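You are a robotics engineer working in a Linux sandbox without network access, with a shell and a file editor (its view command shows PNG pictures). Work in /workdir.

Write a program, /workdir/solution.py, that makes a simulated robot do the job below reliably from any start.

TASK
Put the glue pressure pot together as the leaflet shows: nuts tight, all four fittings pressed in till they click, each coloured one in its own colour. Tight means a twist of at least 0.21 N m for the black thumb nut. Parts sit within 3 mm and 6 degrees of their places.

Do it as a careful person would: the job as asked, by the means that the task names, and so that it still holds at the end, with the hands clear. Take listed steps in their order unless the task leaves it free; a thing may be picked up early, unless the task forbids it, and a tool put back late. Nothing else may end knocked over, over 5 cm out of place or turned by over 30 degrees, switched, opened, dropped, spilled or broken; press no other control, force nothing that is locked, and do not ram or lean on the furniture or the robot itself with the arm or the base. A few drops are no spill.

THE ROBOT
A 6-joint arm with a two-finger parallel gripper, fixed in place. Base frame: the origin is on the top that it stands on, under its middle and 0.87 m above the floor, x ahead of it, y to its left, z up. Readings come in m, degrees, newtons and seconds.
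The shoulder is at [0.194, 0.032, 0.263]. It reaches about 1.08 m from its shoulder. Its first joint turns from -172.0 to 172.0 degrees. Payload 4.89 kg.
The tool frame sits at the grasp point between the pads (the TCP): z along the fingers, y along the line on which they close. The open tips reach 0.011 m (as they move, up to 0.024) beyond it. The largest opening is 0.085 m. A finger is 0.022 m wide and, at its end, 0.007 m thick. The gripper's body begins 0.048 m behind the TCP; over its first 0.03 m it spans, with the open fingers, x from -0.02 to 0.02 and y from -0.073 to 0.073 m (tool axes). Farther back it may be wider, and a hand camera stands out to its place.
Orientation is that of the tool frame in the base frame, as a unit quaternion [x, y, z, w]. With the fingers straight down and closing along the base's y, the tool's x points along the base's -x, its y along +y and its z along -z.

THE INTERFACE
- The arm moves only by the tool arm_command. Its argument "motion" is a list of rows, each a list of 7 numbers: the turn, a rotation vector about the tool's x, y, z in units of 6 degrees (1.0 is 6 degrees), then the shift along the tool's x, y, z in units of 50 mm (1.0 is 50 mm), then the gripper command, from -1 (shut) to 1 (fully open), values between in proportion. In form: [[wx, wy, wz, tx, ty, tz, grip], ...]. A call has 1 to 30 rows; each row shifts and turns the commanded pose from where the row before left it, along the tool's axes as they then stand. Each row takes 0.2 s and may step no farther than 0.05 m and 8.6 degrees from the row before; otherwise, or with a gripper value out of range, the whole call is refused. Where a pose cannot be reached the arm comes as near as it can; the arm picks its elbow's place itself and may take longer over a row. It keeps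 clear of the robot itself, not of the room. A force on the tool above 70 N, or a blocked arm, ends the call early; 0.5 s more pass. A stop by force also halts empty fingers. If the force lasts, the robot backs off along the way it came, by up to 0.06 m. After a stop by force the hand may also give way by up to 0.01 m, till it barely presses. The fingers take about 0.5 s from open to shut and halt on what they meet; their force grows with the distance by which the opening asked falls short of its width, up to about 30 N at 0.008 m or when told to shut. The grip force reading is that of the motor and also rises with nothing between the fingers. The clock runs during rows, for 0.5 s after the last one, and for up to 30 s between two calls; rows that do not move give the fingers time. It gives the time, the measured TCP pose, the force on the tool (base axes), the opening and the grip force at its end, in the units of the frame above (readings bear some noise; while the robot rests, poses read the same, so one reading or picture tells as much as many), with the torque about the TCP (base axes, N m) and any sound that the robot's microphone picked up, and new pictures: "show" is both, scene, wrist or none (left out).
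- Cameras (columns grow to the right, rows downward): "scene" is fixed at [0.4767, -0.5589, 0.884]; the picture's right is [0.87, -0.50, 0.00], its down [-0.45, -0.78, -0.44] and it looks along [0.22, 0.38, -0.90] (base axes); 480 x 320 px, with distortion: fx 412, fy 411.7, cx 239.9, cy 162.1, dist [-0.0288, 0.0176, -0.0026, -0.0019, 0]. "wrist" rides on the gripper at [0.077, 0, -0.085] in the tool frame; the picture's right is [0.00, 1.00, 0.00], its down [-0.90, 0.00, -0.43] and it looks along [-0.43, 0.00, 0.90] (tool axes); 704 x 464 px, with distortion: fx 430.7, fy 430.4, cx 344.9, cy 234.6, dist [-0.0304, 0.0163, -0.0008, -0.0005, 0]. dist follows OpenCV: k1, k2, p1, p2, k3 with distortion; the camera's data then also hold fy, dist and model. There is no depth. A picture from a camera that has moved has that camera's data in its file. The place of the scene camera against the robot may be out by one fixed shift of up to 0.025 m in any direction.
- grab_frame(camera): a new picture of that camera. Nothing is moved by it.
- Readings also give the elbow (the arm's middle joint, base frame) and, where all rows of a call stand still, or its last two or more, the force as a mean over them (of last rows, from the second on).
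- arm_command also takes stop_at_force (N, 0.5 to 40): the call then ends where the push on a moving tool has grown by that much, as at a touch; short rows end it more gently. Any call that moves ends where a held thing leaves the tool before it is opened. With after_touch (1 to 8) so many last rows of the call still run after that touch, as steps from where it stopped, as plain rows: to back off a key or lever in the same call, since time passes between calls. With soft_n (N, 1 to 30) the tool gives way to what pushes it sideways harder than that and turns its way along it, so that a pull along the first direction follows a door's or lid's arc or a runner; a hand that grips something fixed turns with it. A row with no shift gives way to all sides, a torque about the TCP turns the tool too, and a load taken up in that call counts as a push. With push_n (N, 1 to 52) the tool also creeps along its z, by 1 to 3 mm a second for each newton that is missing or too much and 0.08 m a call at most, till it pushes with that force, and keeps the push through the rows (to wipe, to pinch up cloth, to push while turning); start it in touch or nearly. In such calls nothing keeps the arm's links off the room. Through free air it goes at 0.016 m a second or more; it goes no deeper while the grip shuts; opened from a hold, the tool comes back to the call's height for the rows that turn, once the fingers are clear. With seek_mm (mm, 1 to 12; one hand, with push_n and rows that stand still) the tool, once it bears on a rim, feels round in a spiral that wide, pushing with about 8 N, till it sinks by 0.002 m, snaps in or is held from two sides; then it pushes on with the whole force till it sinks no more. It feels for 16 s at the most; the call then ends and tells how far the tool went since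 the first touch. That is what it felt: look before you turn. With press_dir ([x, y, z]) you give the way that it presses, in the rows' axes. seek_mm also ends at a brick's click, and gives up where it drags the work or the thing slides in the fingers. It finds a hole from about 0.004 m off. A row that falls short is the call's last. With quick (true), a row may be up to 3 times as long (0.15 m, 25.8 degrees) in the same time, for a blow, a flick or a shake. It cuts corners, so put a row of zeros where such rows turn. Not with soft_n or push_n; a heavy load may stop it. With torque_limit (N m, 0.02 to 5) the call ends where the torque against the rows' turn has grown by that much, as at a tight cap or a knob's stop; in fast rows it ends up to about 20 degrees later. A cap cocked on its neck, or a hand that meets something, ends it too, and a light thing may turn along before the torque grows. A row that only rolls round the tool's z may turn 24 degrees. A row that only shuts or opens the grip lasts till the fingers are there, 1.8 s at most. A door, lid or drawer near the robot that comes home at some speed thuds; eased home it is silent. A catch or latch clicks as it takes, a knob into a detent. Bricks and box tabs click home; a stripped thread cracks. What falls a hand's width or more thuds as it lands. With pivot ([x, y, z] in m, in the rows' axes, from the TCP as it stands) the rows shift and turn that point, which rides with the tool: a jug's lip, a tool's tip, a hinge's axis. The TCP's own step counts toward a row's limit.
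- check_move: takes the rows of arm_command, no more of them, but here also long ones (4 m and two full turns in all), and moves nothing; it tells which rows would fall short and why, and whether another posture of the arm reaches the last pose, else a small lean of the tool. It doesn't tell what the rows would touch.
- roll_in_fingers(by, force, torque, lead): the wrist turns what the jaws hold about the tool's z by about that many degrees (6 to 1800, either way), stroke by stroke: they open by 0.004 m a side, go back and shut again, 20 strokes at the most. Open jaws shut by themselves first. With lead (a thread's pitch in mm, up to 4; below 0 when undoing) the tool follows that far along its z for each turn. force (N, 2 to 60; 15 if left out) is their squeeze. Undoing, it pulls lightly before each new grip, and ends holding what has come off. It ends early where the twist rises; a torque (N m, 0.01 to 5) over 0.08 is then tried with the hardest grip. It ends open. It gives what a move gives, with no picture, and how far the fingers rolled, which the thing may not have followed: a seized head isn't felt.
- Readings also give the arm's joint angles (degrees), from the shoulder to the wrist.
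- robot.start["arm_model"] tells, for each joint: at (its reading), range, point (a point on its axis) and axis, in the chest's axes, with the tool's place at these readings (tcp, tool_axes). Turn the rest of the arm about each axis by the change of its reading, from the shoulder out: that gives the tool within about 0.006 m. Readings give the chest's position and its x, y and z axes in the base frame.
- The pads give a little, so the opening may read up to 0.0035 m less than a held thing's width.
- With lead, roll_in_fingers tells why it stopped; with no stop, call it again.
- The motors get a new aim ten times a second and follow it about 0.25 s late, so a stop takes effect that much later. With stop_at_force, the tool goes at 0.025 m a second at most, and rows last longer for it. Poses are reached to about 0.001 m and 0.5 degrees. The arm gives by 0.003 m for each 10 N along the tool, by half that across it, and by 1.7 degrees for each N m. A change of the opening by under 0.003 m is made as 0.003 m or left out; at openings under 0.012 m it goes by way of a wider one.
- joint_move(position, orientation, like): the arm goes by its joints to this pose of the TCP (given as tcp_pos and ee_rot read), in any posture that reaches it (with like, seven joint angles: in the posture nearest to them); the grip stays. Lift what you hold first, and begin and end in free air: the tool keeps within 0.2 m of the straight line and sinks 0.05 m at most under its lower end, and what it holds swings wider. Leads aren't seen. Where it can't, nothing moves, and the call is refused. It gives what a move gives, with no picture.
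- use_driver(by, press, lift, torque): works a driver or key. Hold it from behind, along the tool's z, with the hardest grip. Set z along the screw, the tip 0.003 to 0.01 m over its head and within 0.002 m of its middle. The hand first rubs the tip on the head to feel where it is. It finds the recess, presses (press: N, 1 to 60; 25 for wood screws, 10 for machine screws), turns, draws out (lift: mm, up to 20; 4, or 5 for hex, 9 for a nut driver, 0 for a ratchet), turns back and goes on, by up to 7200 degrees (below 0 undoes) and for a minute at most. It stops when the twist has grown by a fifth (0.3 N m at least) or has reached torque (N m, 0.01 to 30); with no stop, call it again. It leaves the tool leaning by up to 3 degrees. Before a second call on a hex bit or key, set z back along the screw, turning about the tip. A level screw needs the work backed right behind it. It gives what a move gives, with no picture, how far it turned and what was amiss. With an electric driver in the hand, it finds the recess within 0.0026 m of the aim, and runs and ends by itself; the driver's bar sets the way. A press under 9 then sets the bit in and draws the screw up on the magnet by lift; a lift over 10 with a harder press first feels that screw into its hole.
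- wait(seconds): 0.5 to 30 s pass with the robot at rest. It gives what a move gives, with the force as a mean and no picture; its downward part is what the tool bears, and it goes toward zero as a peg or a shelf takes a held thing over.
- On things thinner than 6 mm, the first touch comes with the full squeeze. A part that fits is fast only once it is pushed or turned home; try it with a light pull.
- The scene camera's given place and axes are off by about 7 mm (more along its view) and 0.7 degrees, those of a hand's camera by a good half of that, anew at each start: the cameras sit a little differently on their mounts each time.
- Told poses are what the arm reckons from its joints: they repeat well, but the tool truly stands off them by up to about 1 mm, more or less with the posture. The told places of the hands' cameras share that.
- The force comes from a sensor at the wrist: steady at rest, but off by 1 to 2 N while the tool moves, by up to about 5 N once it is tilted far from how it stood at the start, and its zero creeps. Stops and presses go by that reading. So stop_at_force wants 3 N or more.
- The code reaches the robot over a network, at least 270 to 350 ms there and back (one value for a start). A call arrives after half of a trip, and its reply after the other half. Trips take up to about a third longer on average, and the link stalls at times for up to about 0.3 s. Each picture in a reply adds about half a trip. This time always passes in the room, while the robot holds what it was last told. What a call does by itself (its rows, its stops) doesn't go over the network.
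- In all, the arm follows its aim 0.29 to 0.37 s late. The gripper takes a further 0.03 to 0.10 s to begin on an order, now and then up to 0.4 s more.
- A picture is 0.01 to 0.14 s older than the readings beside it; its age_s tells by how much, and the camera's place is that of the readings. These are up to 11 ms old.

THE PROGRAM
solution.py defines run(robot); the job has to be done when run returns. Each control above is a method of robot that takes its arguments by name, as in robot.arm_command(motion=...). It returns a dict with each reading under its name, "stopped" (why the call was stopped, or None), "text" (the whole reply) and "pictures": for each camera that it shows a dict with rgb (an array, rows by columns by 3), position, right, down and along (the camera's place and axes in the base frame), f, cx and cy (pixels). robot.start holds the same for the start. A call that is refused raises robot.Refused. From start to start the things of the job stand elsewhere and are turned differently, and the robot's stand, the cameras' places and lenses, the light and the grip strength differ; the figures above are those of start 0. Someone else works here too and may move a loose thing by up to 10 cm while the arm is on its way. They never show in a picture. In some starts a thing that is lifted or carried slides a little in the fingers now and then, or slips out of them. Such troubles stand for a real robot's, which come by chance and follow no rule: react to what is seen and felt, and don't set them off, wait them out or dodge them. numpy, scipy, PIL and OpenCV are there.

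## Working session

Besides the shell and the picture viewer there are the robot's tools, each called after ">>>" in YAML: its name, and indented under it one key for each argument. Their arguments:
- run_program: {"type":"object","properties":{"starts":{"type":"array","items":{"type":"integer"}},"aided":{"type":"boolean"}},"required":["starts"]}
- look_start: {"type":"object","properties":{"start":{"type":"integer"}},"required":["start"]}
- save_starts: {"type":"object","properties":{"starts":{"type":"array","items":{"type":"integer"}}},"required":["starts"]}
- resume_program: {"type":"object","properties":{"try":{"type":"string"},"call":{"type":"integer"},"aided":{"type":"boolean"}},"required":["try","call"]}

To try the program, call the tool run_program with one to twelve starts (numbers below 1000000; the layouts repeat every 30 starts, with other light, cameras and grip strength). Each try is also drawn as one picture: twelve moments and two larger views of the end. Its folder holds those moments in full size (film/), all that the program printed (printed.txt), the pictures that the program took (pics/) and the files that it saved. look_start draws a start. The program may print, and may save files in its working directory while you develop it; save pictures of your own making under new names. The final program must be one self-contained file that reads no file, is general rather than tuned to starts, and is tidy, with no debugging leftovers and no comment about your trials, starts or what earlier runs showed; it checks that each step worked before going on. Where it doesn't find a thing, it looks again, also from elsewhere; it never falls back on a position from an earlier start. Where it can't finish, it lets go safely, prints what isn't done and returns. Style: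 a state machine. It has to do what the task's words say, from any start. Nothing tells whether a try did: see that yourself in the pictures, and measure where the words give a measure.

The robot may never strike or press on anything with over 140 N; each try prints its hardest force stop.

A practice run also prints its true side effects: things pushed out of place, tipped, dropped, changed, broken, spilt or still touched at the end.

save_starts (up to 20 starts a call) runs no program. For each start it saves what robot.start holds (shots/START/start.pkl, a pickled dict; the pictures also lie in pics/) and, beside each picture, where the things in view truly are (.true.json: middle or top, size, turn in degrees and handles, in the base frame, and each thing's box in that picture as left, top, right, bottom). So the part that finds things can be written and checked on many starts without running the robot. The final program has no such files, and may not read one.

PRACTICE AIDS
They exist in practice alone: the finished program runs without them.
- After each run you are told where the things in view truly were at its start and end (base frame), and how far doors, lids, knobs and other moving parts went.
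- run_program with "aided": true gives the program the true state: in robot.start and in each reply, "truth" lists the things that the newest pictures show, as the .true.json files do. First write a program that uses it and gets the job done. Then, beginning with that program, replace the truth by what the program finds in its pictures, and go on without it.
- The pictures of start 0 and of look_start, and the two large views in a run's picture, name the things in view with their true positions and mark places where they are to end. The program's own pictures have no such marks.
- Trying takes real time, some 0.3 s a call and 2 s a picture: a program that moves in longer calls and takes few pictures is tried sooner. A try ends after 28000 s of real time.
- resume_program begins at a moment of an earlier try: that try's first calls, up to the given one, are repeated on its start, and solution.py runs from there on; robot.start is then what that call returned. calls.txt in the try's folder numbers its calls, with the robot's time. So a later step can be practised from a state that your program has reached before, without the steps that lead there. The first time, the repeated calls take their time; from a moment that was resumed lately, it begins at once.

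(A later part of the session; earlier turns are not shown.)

```bash
cd /workdir; cat src/d_vision.py src/e_arm.py
```

```text
# ---------------------------------------------------------------- seeing

def ramp(value, low, high):
    return np.clip((value - low) / (high - low), 0, 1)


class View:
    """A picture without its distortion, with the camera's place and what the fingers cover."""

    def __init__(self, picture, mount=Pose(), tool=None, width=None):
        self.lens = np.array([[picture['f'], 0, picture['cx']], [0, picture['fy'], picture['cy']], [0, 0, 1]])
        self.rows, self.columns = picture['rgb'].shape[:2]
        maps = cv2.initUndistortRectifyMap(self.lens, np.array(picture['dist'], float), None, self.lens,
                                           (self.columns, self.rows), cv2.CV_32FC1)
        self.rgb = cv2.remap(picture['rgb'], *maps, cv2.INTER_CUBIC, borderMode=cv2.BORDER_REPLICATE)
        axes = np.array([picture[name] for name in ('right', 'down', 'along')]).T
        self.told = Pose(picture['position'], Rotation.from_matrix(axes).as_matrix())
        self.camera = self.told @ mount
        self.tool, self.width = tool, width

    @property
    def smooth(self):
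        return cv2.GaussianBlur(self.rgb.astype(np.float32), (0, 0), 0.7)

    @cached_property
    def shade(self):
        return np.sqrt(self.smooth + 8)

    @cached_property
    def edges(self):
        """For eight directions, how surely an edge runs across each pixel (0 to 1)."""
        dx, dy = (cv2.Sobel(self.shade, -1, *order, scale=1 / 8) for order in ((1, 0), (0, 1)))
        across = [np.linalg.norm(dx * math.cos(a) + dy * math.sin(a), axis=2) for a in np.arange(8) * math.pi / 8]
        sharp = [np.maximum(across[k] - across[k - 4] - 0.02, 0) for k in range(8)]
        return np.array([cv2.GaussianBlur(s / (s + 0.12), (0, 0), 0.8) for s in sharp], np.float16)

    @cached_property
    def tint(self):
        """The logarithms of red and of blue against green."""
        logs = np.log(self.smooth + 6)
        return logs[..., ::2] - logs[..., 1:2]

    @cached_property
    def colours(self):
        """How well each pixel fits each of the COLOURS (0 to 1)."""
        warm, cool, light = self.tint[..., 0], self.tint[..., 1], self.smooth.max(axis=2)
        light = light / np.percentile(light, 65)
        red, blue, yellow = ramp(warm + cool / 2, 0.2, 0.38), ramp(cool, 0.08, 0.2), ramp(-cool, 0.55, 0.75)
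        grey = ramp(np.hypot(warm - 0.05, cool + 0.06), 0.3, 0.17)
        return np.array([red, blue, yellow * (1 - red), ramp(-warm, 0.04, 0.14) * ramp(cool, -0.17, -0.08) * (1 - blue),
                         grey * ramp(light, 0.25, 0.45),
                         np.maximum(ramp(light, 0.48, 0.33), grey * ramp(light, 0.9, 0.68)) * (1 - red) * (1 - blue),
                         ramp(light, 0.9, 0.65) * (1 - red) * (1 - blue)], np.float16)

    @cached_property
    def covered(self):
        """The depth from which on the fingers cover each pixel."""
        depth = np.full((self.rows, self.columns), np.inf, np.float32)
        if self.tool is not None:
            for box in finger_boxes(self.width):
                limits = np.reshape(box[:6], (3, 2)) + [-0.7, 0.7]
                corners = self.tool(np.stack(np.meshgrid(*limits), -1).reshape(-1, 3) * MM)
                mask = np.zeros(depth.shape, np.uint8)
                cv2.fillConvexPoly(mask, cv2.convexHull(self.project(corners)[0].round().astype(np.int32)), 1)
                v, u = np.nonzero(mask)
                rays = np.c_[u, v, np.ones(len(u))] @ (self.tool.rot.T @ self.camera.rot @ np.linalg.inv(self.lens)).T
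                near = ((limits.T[:, None] * MM - self.tool.inverse(self.camera.pos)) / (rays + 1e-9)).min(0).max(1)
                depth[v, u] = np.minimum(depth[v, u], near)
        return depth

    def project(self, points):
        local = (points - self.camera.pos) @ (self.camera.rot @ self.lens.T)
        depth = np.maximum(local[..., 2], 1e-3)
        return local[..., :2] / depth[..., None], depth

    def pixels(self, points):
        """The row and column of each point, and whether it shows in the picture."""
        uv, depth = self.project(points)
        u, v = np.moveaxis(uv + 0.5, -1, 0).astype(int)
        inside = (u > 3) & (u < self.columns - 4) & (v > 3) & (v < self.rows - 4)
        u, v = u * inside, v * inside
        return v, u, inside & (depth < self.covered[v, u])

    def normals(self, points, directions):
        along = unit(self.project(points + directions * 0.2 * MM)[0] - self.project(points)[0])
        return np.c_[along[:, 1], -along[:, 0]]

    def unhidden(self, points, others):
        free = np.ones(len(points), bool)
        for shape, pose in others:
            free &= ~shape.hides(pose.inverse(points), pose.inverse(self.camera.pos))
        return free

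    def outline(self, shape, pose, others=()):
        rows = shape.outline(pose.inverse(self.camera.pos))
        rows = rows[self.unhidden(pose(rows[:, :3]), others)]
        points = pose(rows[:, :3])
        return points, self.normals(points, rows[:, 3:] @ pose.rot.T)

    def rate(self, shape, pose, shifts=np.zeros((1, 3)), others=(), most=400, coloured=True):
        """How well the picture shows the shape at a pose, moved by each of the shifts (0 to 1)."""
        points, normals = self.outline(shape, pose, others)
        skin = shape.surface(pose.inverse(self.camera.pos))
        skin = skin[self.unhidden(pose(skin[:, :3]), others)]
        slants = np.round(np.arctan2(normals[:, 1], normals[:, 0]) / math.pi * 8).astype(int) % 8
        score = np.ones(len(shifts))
        cues = (self.edges, slants, points), (self.colours, skin[:, 6].astype(int), pose(skin[:, :3]))
        for maps, layers, spots in cues[:1 + coloured]:
            chosen = np.random.default_rng(0).permutation(len(spots))[:most]
            v, u, shows = self.pixels(spots[chosen] + shifts[:, None])
            score *= (maps[layers[chosen], v, u] * shows).sum(1, dtype=np.float32) / np.maximum(shows.sum(1), 0.6 * len(chosen) + 1)
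        return score

    def match(self, shape, pose, window, others=()):
        """Outline points, how far off the picture's edge is at each (px), its weight, and px per m of movement."""
        points, normals = self.outline(shape, pose, others)
        shows = self.pixels(points)[2]
        points, normals = points[shows], normals[shows]
        if not len(points):
            return points, np.zeros(0), np.zeros(0), points
        uv, depth = self.project(points)
        steps = np.arange(-window - 1, window + 1.1, 0.5)
        line = (uv[:, None] + normals[:, None] * steps[:, None]).astype(np.float32)
        profile = cv2.remap(self.shade, line, None, cv2.INTER_CUBIC, borderMode=cv2.BORDER_REPLICATE)
        slope = np.linalg.norm(profile[:, 2:] - profile[:, :-2], axis=2)
        left, middle, right = slope[:, :-2], slope[:, 1:-1], slope[:, 2:]
        strength = middle ** 2 / (middle ** 2 + 0.2) * (middle >= left) * (middle > right)
        best = np.arange(len(uv)), np.argmax(strength * np.exp(-0.7 * (steps[2:-2] / window) ** 2), axis=1)
        offset = steps[2:-2][best[1]] + 0.25 * ((left - right) / np.minimum(left - 2 * middle + right, -1e-6))[best].clip(-1, 1)
        gain = np.c_[normals, -(normals * uv).sum(1)] @ self.lens @ self.camera.rot.T / depth[:, None]
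        return points, offset, strength[best], gain

    def support(self, shape, pose, others=()):
        """For each point of the outline that shows, how surely an edge lies on it (0 to 1)."""
        _, offset, weight, _ = self.match(shape, pose, 3, others)
        return np.r_[weight * np.exp(-(offset / 1.2) ** 2), 0]


def spots(view, kind, centre, reach, count):
    """Rays toward the likeliest patches of a part's colour that are within reach of a place."""
    shrink = max(1.0, kind.size * MM * view.lens[0, 0] / view.project(centre)[1] / 3)
    colour = np.float32(view.colours[COLOURS.index(kind.colour)] * np.isinf(view.covered))
    colour = cv2.resize(colour, None, fx=1 / shrink, fy=1 / shrink, interpolation=cv2.INTER_AREA)
    stands_out = np.subtract(*(cv2.GaussianBlur(colour, (0, 0), blur, borderType=cv2.BORDER_CONSTANT) for blur in (2.2, 6)))
    v, u = np.nonzero((stands_out == cv2.dilate(stands_out, np.ones((5, 5)))) & (stands_out > 0.012))
    rays = unit(np.c_[(u + 0.5) * shrink, (v + 0.5) * shrink, np.ones(len(u))] @ np.linalg.inv(view.lens).T) @ view.camera.rot.T
    near = (np.linalg.norm(np.cross(rays, centre - view.camera.pos), axis=1) < reach) & (rays[:, 2] < -0.3)
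    return rays[near][np.argsort(-stands_out[v, u][near])[:count]]


def attitudes(kind, tilts):
    """Orientations to try for a part that rests with any of these tilts."""
    step = min(15, 0.35 / kind.shape.radius)
    return [about_z(yaw) @ turn([0, tilt * DEG, 0]) for tilt in tilts
            for yaw in (np.arange(0, 360, step) if tilt % 180 else np.arange(0, kind.period or 1, min(step, kind.period / 4 or 1)))]


def settle(view, shape, pose, across, along, others=(), most=150):
    """The best-rated pose within a distance across the line of sight and another along it, with its rating."""
    sight = pose(shape.middle) - view.camera.pos
    pixel = length(sight) / view.lens[0, 0]
    deeper = length(sight) * 3 * pixel / shape.radius
    depths = np.arange(-(along // deeper), along // deeper + 1) * deeper
    shifts = disc(across, max(1.5 * pixel, across / 16)) @ turn(align(UP, -unit(sight))).T
    shifts = (shifts + depths[:, None, None] * unit(sight)).reshape(-1, 3)
    scores = view.rate(shape, pose, shifts, others, most)
    return scores.max(), pose + shifts[scores.argmax()]


def find(view, kind, place, reach, spread=12 * MM, tilts=(0,), others=(), count=5):
    """(rating, pose) for parts of a kind that rest within reach of a place and about at its height, best first."""
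    shape, patch, found = kind.shape, np.array(kind.patch) * MM, []
    for ray in spots(view, kind, place + UP * patch[2] * (max(tilts) == 0), reach + kind.size * MM, count):
        trials = []
        for rot in attitudes(kind, tilts):
            height = place[2] + ((patch - shape.hull) @ rot[2]).max()
            pose = Pose(view.camera.pos + ray * (height - view.camera.pos[2]) / ray[2] - rot @ patch, rot)
            trials.append(settle(view, shape, pose, 0.8 * kind.size * MM, spread, others, 80))
        for _, pose in sorted(trials, key=lambda trial: -trial[0])[:4]:
            pose = settle(view, shape, pose, kind.size * MM / 8, 10 * MM, others)[1]
            lean = 0.01 if pose.tilt % 180 < 1 else 6
            pose = fit([view], shape, pose, (3, 3, 1.5, lean, lean, 6), others)
            found.append((view.rate(shape, pose, others=others)[0], pose))
    return distinct(kind, found)


def distinct(kind, found):
    """Of these (rating, pose), the best one at each place, best first."""
    kept = []
    for rating, pose in sorted(found, key=lambda entry: -entry[0]):
        if all(length((pose(kind.shape.middle) - other(kind.shape.middle))[:2]) > 1.5 * kind.shape.radius for _, other in kept):
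            kept.append((rating, pose))
    return kept


def triangulate(views, kind, pose, others=()):
    """(rating, pose) for a part that one of the views has shown, going by all views that it lies in."""
    shape = kind.shape
    views = [view for view in views if view.pixels(pose(shape.hull))[2].mean() > 0.7
             and view.unhidden(pose(shape.hull), others).mean() > 0.5]
    if not views:
        return 0.0, pose
    sight = unit(pose(shape.middle) - max(views, key=lambda view: view.rate(shape, pose)[0]).camera.pos)
    shifts = (disc(2 * MM, MM)[:, None] + np.arange(-16, 16.1, 1)[:, None] * sight * MM).reshape(-1, 3)
    pose += shifts[sum(view.rate(shape, pose, shifts, others, 150) for view in views).argmax()]
    lean = 0.01 if min(pose.tilt, 180 - pose.tilt) < 1 else 6
    pose = fit(views, shape, pose, (3, 3, 3, lean, lean, 6), others, windows=(3, 2, 2, 1.5, 1.5))
    return float(np.mean([view.rate(shape, pose, others=others)[0] for view in views])), pose


def needle_yaw(view, pose):
    """The yaw of an upright gauge, told by its red needle."""
    lines = list(itertools.product(range(360), np.arange(-1.5, 1.6, 0.25)))
    points = np.array([np.c_[4:13, [aside] * 9, [43] * 9] @ about_z(angle).T for angle, aside in lines]) * MM
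    redness = cv2.remap(view.tint, view.project(pose.pos + points)[0].astype(np.float32), None, cv2.INTER_LINEAR)[..., 0]
    return lines[redness.mean(axis=1).argmax()][0] - NEEDLE


def in_hand(view, kind, expected):
    """The pose of a held part, which may have slid, tipped or spun between the pads, and how well it shows."""
    shape, tool, trials = kind.shape, view.tool, []
    pads = tool(UP * (tip(view.width) - 6 * MM))
    slides = np.stack(np.meshgrid(np.arange(-14, 14.1, 0.5), 0, np.arange(-4, 16, 0.5)), -1).reshape(-1, 3)
    droops = np.arange(-6, 10, 1.5) * np.sign(tool.inverse(expected.pos)[1]) if kind is GASKET else [0]
    spins = np.arange(-2, 3) * kind.period / 5 if 0 < kind.period < 100 else [0]
    for angle in np.arange(-18, 19, 2 if shape.radius > 0.03 else 3):
        poses = [expected.turned(tool.rot @ [droop * DEG, angle * DEG, 0], pads).spun(spin)
                 for droop in droops for spin in spins]
        scores = np.array([view.rate(shape, pose, slides @ tool.rot.T * MM, most=120, coloured=False) for pose in poses])
        scores *= 1 - 0.008 * np.linalg.norm(slides, axis=1)
        which, slide = np.unravel_index(scores.argmax(), scores.shape)
        trials.append(poses[which] + tool.rot @ slides[slide] * MM)
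    rated = []
    for pose in trials + [expected]:
        slack = (1.5, 0.5, 1.5, 3 if kind is GASKET else 1, 2, 3)
        pose = fit([view], shape, pose, slack, axes=tool.rot, expected=expected, windows=(5, 4, 3, 2, 2))
        support = view.support(shape, pose)
        moved = length(pose(shape.middle) - expected(shape.middle)) / MM + length(align(pose.axis, expected.axis)) / DEG
        rated.append(((support - 0.25).sum() * (1 - 0.06 * math.log(1 + moved / 2)), support.mean(), pose))
    return max(rated, key=lambda entry: entry[0])[1:]


def equations(views, shape, pose, centre, window, others):
    """Weighted edge offsets, and how they change with the part's pose and with the camera's mount."""
    rows = []
    for view in views:
        points, offset, weight, gain = view.match(shape, pose, window, others)
        weight = np.sqrt(weight / (1 + (offset / (0.35 * window)) ** 2) ** 2)
        mount = -np.c_[gain @ view.camera.rot, np.cross(points - view.camera.pos, gain) @ view.camera.rot]
        rows.append(np.c_[offset, gain, np.cross(points - centre, gain), mount] * weight[:, None])
    rows = np.concatenate(rows)
    return rows[:, 0], rows[:, 1:7], rows[:, 7:]


def fit(views, shape, pose, slack, others=(), axes=np.eye(3), expected=None, windows=(4, 3, 2, 2, 1.5, 1.5)):
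    """The pose that lays the outline on the pictures' edges; slack is its usual error (mm, degrees) along the axes."""
    scale = np.kron(np.eye(2), axes) * (np.array(slack) * np.repeat([MM, DEG], 3))
    expected = expected or pose
    for window in windows:
        centre = pose(shape.middle)
        moved = np.linalg.solve(scale, np.r_[centre - expected(shape.middle), align(expected.axis, pose.axis)])
        pull = 4 / (1 + (moved / 3) ** 2)
        offset, change, _ = equations(views, shape, pose, centre, window, others)
        change = change @ scale
        step = scale @ np.linalg.solve(change.T @ change + np.diag(pull), change.T @ offset - pull * moved)
        pose = pose.turned(step[3:], centre) + step[:3]
    return pose


def calibrate(views, shape, pose, mount, windows):
    """The camera's true place on the hand, and the pose of a level part that all the views show."""
    for window in windows:
        for view in views:
            view.camera = view.told @ mount
        offset, change, remount = equations(views, shape, pose, pose.pos, window, ())
        step = np.linalg.lstsq(np.c_[change[:, [0, 1, 2, 5]], remount], offset, rcond=None)[0]
        pose = pose.turned(UP * step[3], pose.pos) + step[:3]
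        mount = mount @ Pose(step[4:7], turn(step[7:]))
    return mount, pose


# ---------------------------------------------------------------- moving

class Setback(Exception):
    """Something did not go as planned; the step has to be taken up again."""


class Kinematics:
    """Tells which poses the arm reaches, and with which joint angles (radians)."""
    MARGIN = np.array([3, 3, 10, 5, 3, 8]) * DEG

    def __init__(self, start):
        model = start['arm_model']
        self.used = np.any(model['axis'], axis=1)
        self.zero, self.limits = np.radians(model['at'])[self.used], np.radians(model['range'])[self.used]
        self.points = np.array(model['point'])[self.used] + start['chest position']
        self.axes = unit(np.array(model['axis'], float)[self.used])
        self.tool = Pose(np.add(model['tcp'], start['chest position']),
                         Rotation.from_matrix(np.transpose(model['tool_axes'])).as_matrix())

    def bearing(self, place):
        return bearing_of(place - self.points[0])

    def forward(self, joints):
        link, points, axes = Pose(), [], []
        for point, axis, angle in zip(self.points, self.axes, joints - self.zero):
            points.append(link(point))
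            axes.append(link.rot @ axis)
            link = link @ Pose().turned(axis * angle, point)
        return link @ self.tool, np.array(points), np.array(axes)

    def solve(self, goal):
        """The joint angles for a pose, with the elbow up, or None if it is out of reach."""
        swing = (self.bearing(goal.pos) - self.bearing(self.tool.pos)) * DEG
        roll = swing - (split(goal.rot)[0] - split(self.tool.rot)[0]) * DEG
        joints = np.r_[self.zero[0] + swing, np.array([40, 95, 140]) * DEG, self.zero[4], self.zero[5] + roll]
        for _ in range(20):
            tool, points, axes = self.forward(joints)
            error = np.r_[goal.pos - tool.pos, 0.3 * cv2.Rodrigues(goal.rot @ tool.rot.T)[0].ravel()]
            if length(error) < 0.3 * MM:
                joints[5] = wrap(joints[5], 2 * math.pi)
                inside = (joints > self.limits[:, 0] + self.MARGIN) & (joints < self.limits[:, 1] - self.MARGIN)
                return joints if inside.all() else None
            change = np.r_[np.cross(axes, tool.pos - points).T, 0.3 * axes.T]
            step = np.linalg.solve(change.T @ change + 1e-5 * np.eye(6), change.T @ error)
            joints += step * min(1.0, 0.4 / np.abs(step).max())
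            joints[2] = max(joints[2], self.limits[2, 0])
        return None


def between(start, goal, pace=0.04):
    """The poses of a straight move, one to a row."""
    swing = turn_of(goal.rot @ start.rot.T)
    count = max(1, math.ceil(length(goal.pos - start.pos) / pace), math.ceil(length(swing) / (7.6 * DEG)))
    return [Pose(start.pos + (goal.pos - start.pos) * share, turn(swing * share) @ start.rot)
            for share in np.arange(1, count + 1) / count]


class Arm:
    def __init__(self, robot):
        self.robot, self.kinematics, self.mount = robot, Kinematics(robot.start), Pose()
        self.opening, self.holding, self.clicked = WIDEST, 0.0, False
        self.read(robot.start)

    def read(self, reply):
        """Take in a reply, and notice if what the fingers held is gone."""
        self.reply, self.width = reply, reply['gripper_width']
        self.tool = Pose(reply['tcp_pos'], Rotation.from_quat(reply['ee_rot']).as_matrix())
        self.joints = np.radians(reply['joint angles'])[self.kinematics.used]
        self.clicked |= any(line.startswith('heard') and ('snap' in line or 'click' in line)
                            for line in reply['text'].splitlines())
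        if self.holding and (self.width < self.holding / 2 or 'left the tool' in (reply['stopped'] or '')):
            self.holding = 0.0
            raise Setback('the part slipped out of the fingers')
        return reply

    def follow(self, poses, show='none', **options):
        """Pass through poses, one to a row. Tells whether something stopped the arm."""
        for first in range(0, len(poses), 30):
            chain = [self.tool] + poses[first:first + 30]
            steps = [a.inverse @ b for a, b in zip(chain, chain[1:])]
            rows = [np.r_[turn_of(step.rot) / DEG / 6, step.pos / 0.05, 2 * self.opening / WIDEST - 1].tolist() for step in steps]
            self.read(self.robot.arm_command(motion=rows, show=show if first + 30 >= len(poses) else 'none', **options))
            if self.reply['stopped'] or length(self.tool.pos - chain[-1].pos) > 8 * MM:
                return bool(self.reply['stopped'])
        return False

    def arrive(self, poses, look):
        """Pass through poses and make sure of the last; gives the camera's view from there if asked."""
        stopped = self.follow(poses + poses[-1:] * (3 if look else 1), 'wrist' if look else 'none')
        if stopped or length(self.tool.pos - poses[-1].pos) > 5 * MM:
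            raise Setback('the arm did not get where it was going')
        return View(self.reply['pictures']['wrist'], self.mount, self.tool, self.width) if look else None

    def glide(self, goal, look=False):
        return self.arrive(between(self.tool, goal, 0.02), look)

    def travel(self, goal, points, tubes, look=False):
        """Go up, across and down to a pose, as low as the points on the tool can pass over the tubes."""
        (yaw, lean), (goal_yaw, goal_lean) = split(self.tool.rot), split(goal.rot)
        joints = self.kinematics.solve(goal)
        if joints is None:
            raise Setback('a pose is out of reach')
        unwound = ((joints - self.joints) @ [1, 0, 0, 0, 0, -1]) / DEG
        swing = unwound + wrap(goal_yaw - yaw - unwound)
        count = math.ceil(max(length(goal.pos - self.tool.pos) / 0.03, math.hypot(swing, length(goal_lean - lean) / DEG) / 7, 1))
        way = [Pose(self.tool.pos + (goal.pos - self.tool.pos) * share,
                    turn(lean + (goal_lean - lean) * share) @ hand(yaw + swing * share))
               for share in np.linspace(0, 1, count + 1)]
        levels = np.array([pose.pos[2] + headroom(pose(points), tubes) for pose in way])
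        levels = np.minimum(np.maximum.accumulate(levels), np.maximum.accumulate(levels[::-1])[::-1])
        way = [pose + UP * (level - pose.pos[2]) for pose, level in zip(way, levels)]
        across = [pose for a, b in zip(way, way[1:]) for pose in between(a, b)]
        return self.arrive(between(self.tool, way[0], 0.025) + way[:1] + across + way[-1:] + between(way[-1], goal, 0.025), look)

    def feel(self, goal, force, pace=3 * MM):
        """Move up or down to a pose until the push grows by this force. Tells whether it did."""
        start = goal + UP * (self.tool.pos[2] - goal.pos[2])
        return self.follow([start] + between(start, goal, pace), stop_at_force=force)

    def grip(self, opening):
        self.opening = opening
        self.follow([self.tool] * 2)

    def let_go(self, opening):
        self.holding = 0.0
        self.grip(opening)

    def seek(self, way):
        """Feel round for the hole or the stud that the held part has just missed."""
        self.follow([self.tool] * 3, push_n=8, seek_mm=4, press_dir=(way @ self.tool.rot).tolist())

    def screw(self, degrees, pose):
        """Turn a held nut down about its own axis in one stroke, under a light push."""
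        local = self.tool.inverse @ pose
        rows = [[*(-local.axis * 8 / 6).tolist(), 0, 0, 0, -1]] * round(degrees / 8)
        self.read(self.robot.arm_command(motion=rows, show='none', pivot=local.pos.tolist(), push_n=5,
                                         press_dir=(-local.axis).tolist(), soft_n=2, torque_limit=0.15))

    def roll(self, degrees, torque):
        """Run a nut down stroke by stroke. Gives the degrees rolled, and whether the twist reached the torque."""
        reply = self.read(self.robot.roll_in_fingers(by=degrees, force=20, torque=torque, lead=THREAD))
        self.opening = self.width
        return abs(reply['fingers rolled']), 'torque asked for' in (reply['stopped'] or '')
```

```bash
cd /workdir; cat src/f_bench.py src/z_debug.py; cat mk.sh
```

```text
# ---------------------------------------------------------------- what stands on the bench

@dataclass(eq=False)
class Part:
    kind: Kind
    pose: Pose

    @property
    def middle(self):
        return self.pose(self.kind.shape.middle)

    @property
    def foot(self):
        """The point under its middle, on what it rests on."""
        return np.r_[self.middle[:2], self.pose(self.kind.shape.hull)[:, 2].min()]


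def towers(shape, pose):
    """Upright tubes, reaching down without end, that enclose a shape."""
    if pose.tilt > 10:
        middle, hull = pose(shape.middle), pose(shape.hull)
        return [[*middle[:2], 0, np.linalg.norm((hull - middle)[:, :2], axis=1).max(), -9, hull[:, 2].max()]]
    tops = pose(shape.table[:, [0, 1, 5]])
    return np.c_[tops[:, :2], shape.table[:, 2:4], np.full(len(tops), -9), tops[:, 2]]


class Bench:
    def __init__(self, floor):
        self.floor = floor                  # the level of the boards
        self.pot = None
        self.fitted = []                    # parts, posed in the pot's frame
        self.loose = []
        self.homes = []                     # the loose parts as they first stood
        self.leaflet = np.zeros((0, 6))

    @property
    def assembly(self):
        return [Part(POT, self.pot)] + [Part(part.kind, self.pot @ part.pose) for part in self.fitted] if self.pot else []

    def things(self, but=None):
        """(shape, pose) of all that is known, but for one part."""
        return ([(part.kind.shape, part.pose) for part in self.assembly + self.loose if part is not but]
                + [(home.kind.holder, home.pose) for home in self.homes if home.kind.holder])

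    def around(self, place, reach=0.12, but=None):
        return [(shape, pose) for shape, pose in self.things(but) if length((pose.pos - place)[:2]) < reach + shape.radius]

    def tubes(self, floor=None, but=None):
        """All that the hand has to keep clear of."""
        ground = [[0, 0, 0, 9, -9, self.floor if floor is None else floor]]
        return np.concatenate([ground, self.leaflet, *(towers(*thing) for thing in self.things(but))])

    def note(self, kind, pose):
        """Enter a loose part, in place of any of its kind that was known there."""
        part = Part(kind, pose)
        self.loose = [other for other in self.loose
                      if other.kind is not kind or length(other.middle - part.middle) > 1.5 * kind.shape.radius] + [part]
        return part

    def has_fitted(self, part):
        return any(other.kind is part.kind and length(other.middle - part.middle) < 14 * MM for other in self.assembly)

    def take_stock(self, views, kind, count):
        """Enter the parts of a kind that the views agree on best."""
        place, others = np.r_[self.pot.pos[:2], self.floor], self.things()
        leads = [pose for view in views for rating, pose in find(view, kind, place, 0.6, count=count + 3)
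                 if rating > 0.6 * kind.sure and length((pose.pos - place)[:2]) > POT.shape.radius]
        agreed = distinct(kind, [triangulate(views, kind, pose, others) for pose in leads])
        self.loose = [part for part in self.loose if part.kind is not kind]
        return len([self.note(kind, pose) for rating, pose in agreed[:count] if rating > 0.6 * kind.sure])

    def map_leaflet(self, views, paper):
        """Fence off the largest patch of the bench that has the tint of paper in every view of it."""
        line = np.arange(-0.7, 0.7, 0.02)
        cells = self.pot.pos + np.stack(np.meshgrid(line, line, [0.0]), -1)[:, :, 0]
        seen, pale = np.zeros(cells.shape[:2], bool), np.ones(cells.shape[:2], bool)
        for view in views:
            v, u, shows = view.pixels(cells)
            share = cv2.blur((np.linalg.norm(view.tint - paper, axis=2) < 0.13).astype(np.float32), (15, 15))
            seen, pale = seen | shows, pale & ((share[v, u] > 0.3) | ~shows)
        count, labels, sizes, _ = cv2.connectedComponentsWithStats((seen & pale).astype(np.uint8), connectivity=4)
        if count > 1 and sizes[1:, 4].max() > 80:
            patch = (labels == 1 + sizes[1:, 4].argmax()).astype(np.uint8)
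            depth = cv2.distanceTransform(cv2.morphologyEx(patch, cv2.MORPH_CLOSE, np.ones((3, 3))), cv2.DIST_L2, 3) * 0.02
            self.leaflet = np.array([[*cell[:2], 0, 0.015, -9, cell[2] + min(LEAFLET_HEIGHT, 3 * inside)]
                                     for cell, inside in zip(cells[depth > 0], depth[depth > 0])])


# ---------------------------------------------------------------- choosing how to hold a part

STEEPEST = 62


@dataclass(frozen=True)
class Berth:
    """A place to bring a part to. Lengths are in mm."""
    pose: Pose
    entry: float = 0    # how far above it the part has to be in line
    drop: float = 0     # from how far above it the part may be let go
    tilt: float = 0
    final: bool = False


def cramp(gap):
    """What a narrow gap costs, as against degrees of lean."""
    return math.inf if gap < 1.0 * MM else max(0.0, 6 - gap / MM) ** 2


def grasps(part):
    """Tool poses that hold a part between the pads, with the finger tips just off what it rests on."""
    kind, pose = part.kind, part.pose
    if 8 < pose.tilt < 172:
        yaws = bearing_of(pose.axis) + np.array([0, 180])
    else:
        pitch = kind.period if 0 < kind.period < 100 else 15
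        yaws = pose.yaw + np.arange(pitch / 2, 360, pitch)
    end, lowest = tip(kind.width * MM), part.foot[2] + 1.5 * MM
    for yaw in yaws:
        for lean in range(-60, 49, 4):
            rot = hand(yaw, lean)
            for side in {kind.aside, -kind.aside}:
                tool = Pose(pose(UP * kind.hold * MM) + rot @ [0, side * MM, kind.reach * MM - end], rot)
                sunk = lowest - tool([[-11 * MM, 0, end], [11 * MM, 0, end]])[:, 2].min()
                if sunk > 0 and lean:
                    tool += rot[:, 0] * np.clip(sunk / rot[2, 0], -7 * MM, 7 * MM)
                    sunk -= 7 * MM * abs(rot[2, 0])
                yield tool + UP * max(sunk, 0)


def placings(kind, grip, berth):
    """(cost, pose) for the ways to turn a part, held as grip tells, at a berth."""
    for tilt in {berth.tilt, -berth.tilt}:
        rot = hand(0) @ grip.rot
        rot = turn(align(rot[:, 2], turn([0, tilt * DEG, 0])[:, 2])) @ rot
        for spin in range(0, 360, 360 if kind is LID else 15):
            turned = about_z(berth.pose.yaw + spin - Pose(rot=rot).yaw) @ rot
            askew = spin % (360 if kind is GAUGE else kind.period or 15)
            yield 40 * bool(askew), Pose(berth.pose.pos - Part(kind, Pose(rot=turned)).foot, turned)


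class Planner:
    def __init__(self, bench, kinematics):
        self.bench, self.kinematics = bench, kinematics

    def placing(self, kind, grip, berths, tool, but=None, steady=0.02):
        """(cost, berth, pose of the part) for the best way to bring it to one of the berths, or None."""
        options, best = [], (math.inf,)
        for berth in berths:
            for cost, pose in placings(kind, grip, berth):
                goal = pose @ grip.inverse
                lean = slant(goal.rot)
                if lean < (12 if berth.final and kind is NUT else STEEPEST):
                    cost += lean + steady * length(turn_of(goal.rot @ tool.rot.T)) / DEG + 30 * length(goal.pos - tool.pos)
                    options.append((cost, berth, pose, goal))
        tubes = self.bench.tubes(but=but)
        for cost, berth, pose, goal in sorted(options, key=lambda option: option[0]):
            if cost >= best[0]:
                break
            cost += cramp(clearance((goal + UP * berth.drop * MM)(hand_points(kind.loosened)), tubes))
            if cost < best[0] and not berth.final:
                cost += cramp(clearance(pose(kind.shape.hull), tubes[1:]))
            joints = self.kinematics.solve(goal) if cost < best[0] else None
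            if joints is not None and not (berth.final and kind is NUT and joints[5] > self.kinematics.limits[5, 1] - 255 * DEG):
                best = cost, berth, pose
        return best if best[0] < math.inf else None

    def grasp(self, part, berths, shunned):
        """The best tool pose to take a part with so that it can be brought to one of the berths, or None."""
        kind, best = part.kind, (math.inf, None)
        outward, tubes = self.kinematics.bearing(part.middle), self.bench.tubes(part.foot[2] - 6 * MM, part)
        points = hand_points(kind.spread)
        options = [(slant(tool.rot) + 0.04 * abs(wrap(split(tool.rot)[0] - outward))
                    + 40 * sum(length(turn_of(tool.rot @ rot.T)) < 25 * DEG for rot in shunned), tool) for tool in grasps(part)]
        for cost, tool in sorted(options, key=lambda option: option[0]):
            if cost >= best[0]:
                break
            if length((tool.pos - tool.axis * 0.2 - self.kinematics.points[0])[:2]) > 1.0:
                continue
            cost += cramp(min(clearance(tool(points), tubes), clearance((part.pose.inverse @ tool)(points), kind.shape.table)))
            if cost < best[0] and self.kinematics.solve(tool) is not None:
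                placing = self.placing(kind, tool.inverse @ part.pose, berths, tool, part)
                if placing and cost + placing[0] / 2 < best[0]:
                    best = cost + placing[0] / 2, tool
        return best[1]

    def viewpoint(self, target, yaw, distance, lean, points):
        """A free pose from which the camera sees the target, as near as can be to the one asked for."""
        outward, tubes = self.kinematics.bearing(target), self.bench.tubes()
        for farther, outward_lean, swing in itertools.product((1, 1.25, 1.6), (0, 10, 20, 30, 40, -10), (0, 20, -20, 40, -40)):
            rot = turn(heading(outward - 90) * outward_lean * DEG) @ hand(outward + yaw + swing, lean)
            tool = Pose(target - rot @ (SIGHT * distance * farther + CAMERA), rot)
            if clearance(tool(points), tubes) > 15 * MM and self.kinematics.solve(tool) is not None:
                return tool
        raise Setback('there is no free place to look from')




# ================================================================ development wrapper
import pickle, time, traceback, builtins
NM = {'pot':'pressure pot','strainer':'glue strainer','gasket':'lid gasket','lid':'pressure pot lid','washer':'thick washer','thumb nut':'black thumb nut',
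      'blue regulator':'blue air regulator','black gauge':'black pressure gauge','red valve':'red safety valve','riser pipe':'brass riser pipe'}
LOG = []; TRUTH = {}; OUT = []; DBG = dict(state='', n=0)
def print(*a): OUT.append(' '.join(str(x) for x in a))
class Spy:
    def __init__(s, r):
        s.r, s.start, s.Refused = r, r.start, r.Refused
        s.keep('start', {}, r.start)
    def keep(s, name, kw, rep):
        e = dict(rep); e['pictures'] = {k: dict(c, rgb=cv2.imencode('.png', c['rgb'])[1]) for k, c in (rep.get('pictures') or {}).items()}
        LOG.append(dict(call=name, kw=kw, tag=DBG['state'], name=DBG.get('kind'), reply=e))
        for n in {t['name'] for t in rep.get('truth') or []}: TRUTH[n] = [t for t in rep['truth'] if t['name'] == n]
    def __getattr__(s, name):
        def f(**kw):
            rep = getattr(s.r, name)(**kw); s.keep(name, kw, rep)
            tx = [l[:60] for l in rep['text'].split('\n') if l.startswith(('heard', 'the tool went'))]
            if name != 'arm_command': print('      roll', rep.get('fingers rolled'), rep['stopped'], rep['wrist_torque'], rep['wrist_force'], *tx)
            elif tx or 'push_n' in kw or (rep['stopped'] and 'as much as' not in rep['stopped']): print('      ', *tx, str(rep['stopped'])[:70], rep['wrist_force'])
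            return rep
        return f
def err(kind, pose):
    T = TRUTH.get(NM[kind.name])
    if not T: return ''
    c = pose(kind.shape.middle - heading(270) * {'pot': .0095, 'lid': .012}.get(kind.name, 0))
    t = min(T, key=lambda t: length(c - t['centre']))
    return 'err %s tilt %.0f/%s yaw %.0f' % (((c - t['centre']) / MM).round(1), pose.tilt, t['tilt'], wrap(pose.yaw - t['yaw'], kind.period or 360))
def spy_on(name):
    inner = getattr(Job, name)
    def outer(s):
        DBG['state'] = name; DBG['kind'] = s.steps[0].kind.name if s.steps else None; t0 = time.process_time(); n0 = len(LOG); x = ''
        try:
            nxt = inner(s); p = s.part
            if name in ('survey', 'orient', 'take_stock'): x = err(POT, s.bench.pot) + ' leaflet %d' % len(s.bench.leaflet)
            if name == 'take_stock': x += ''.join('\n      %s %s' % (q.kind.name, err(q.kind, q.pose)) for q in s.bench.loose)
            if name == 'calibrate': x = 'floor %.1f MOUNT %s' % (s.bench.floor / MM, np.r_[s.arm.mount.pos, turn_of(s.arm.mount.rot)].round(5).tolist())
            if name in ('locate', 'search', 'approach') and p: x = '%s %s' % (p.middle.round(3), err(p.kind, p.pose))
            if name == 'approach': x += ' stage %d yaw %.0f lean %.0f' % (s.stage, split(s.goal.rot)[0], slant(s.goal.rot))
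            if name == 'grasp': x = 'w %.1f grip %.0f' % (s.arm.width / MM, s.arm.reply['grasp_force'])
            if name == 'aim' and s.goal: x = 'held %s | pot %s | yaw %.0f lean %.0f' % (err(p.kind, s.held), err(POT, s.bench.pot), split(s.goal.rot)[0], slant(s.goal.rot))
            if name in ('seat', 'thread', 'press'): x = 'at %s F %s' % (((s.held.pos - s.goal(s.grip.pos)) / MM).round(1), s.arm.reply['wrist_force'])
            if name == 'check':
                q = s.bench.pot.inverse @ s.checked[0]; st = [k for k in STEPS if k.kind is p.kind]
                x = 'support %.2f miss %s %s' % (s.checked[1], min(((q.pos - k.pose.pos) / MM for k in st), key=length).round(1), err(p.kind, s.checked[0]))
            return nxt
        finally:
            if name != 'next_step': print('%-9s %-8s #%d t%.0f c%.1f %s %s' % (name, (DBG['kind'] or '').split()[-1:] and DBG['kind'].split()[-1], len(LOG) - 1, s.arm.reply['t'], time.process_time() - t0, ' '.join(NOTES), x))
            NOTES.clear()
    setattr(Job, name, outer)
NOTES = []
for st in State: spy_on(st.name.lower())
def noting(name, fmt, states):
    inner = globals()[name]
    def outer(*a, **k):
        r = inner(*a, **k)
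        if DBG['state'] in states: NOTES.append(fmt(r))
        return r
    globals()[name] = outer
noting('triangulate', lambda r: 'r%.2f' % r[0], ('locate',))
noting('in_hand', lambda r: 'h%.2f' % r[0], ('aim',))
_support = View.support
def support(s, shape, pose, others=()):
    r = _support(s, shape, pose, others)
    if len(others) or DBG['state'] in ('approach', 'calibrate'): NOTES.append('s%.2f' % r.mean())
    return r
View.support = support
def run(robot):
    np.set_printoptions(suppress=True)
    try:
        job = Job(Spy(robot)); job.run()
        DBG['state'] = 'end'; job.arm.follow([job.arm.tool], 'both')
    except Exception:
        print(traceback.format_exc())
    finally:
        pickle.dump(LOG, open('log.pkl', 'wb'))
        open('out.txt', 'w').write('\n'.join(OUT) + '\n')
        builtins.print('\n'.join(l[:70] for l in OUT if l[:1].isupper())[-250:])
# mk.sh [final]
cd /workdir; if [ "$1" = final ]; then cat src/[a-g]_*.py > solution.py; else cat src/[a-g]_*.py src/z_debug.py > solution.py; fi; python -c "import solution" && wc -l solution.py
```

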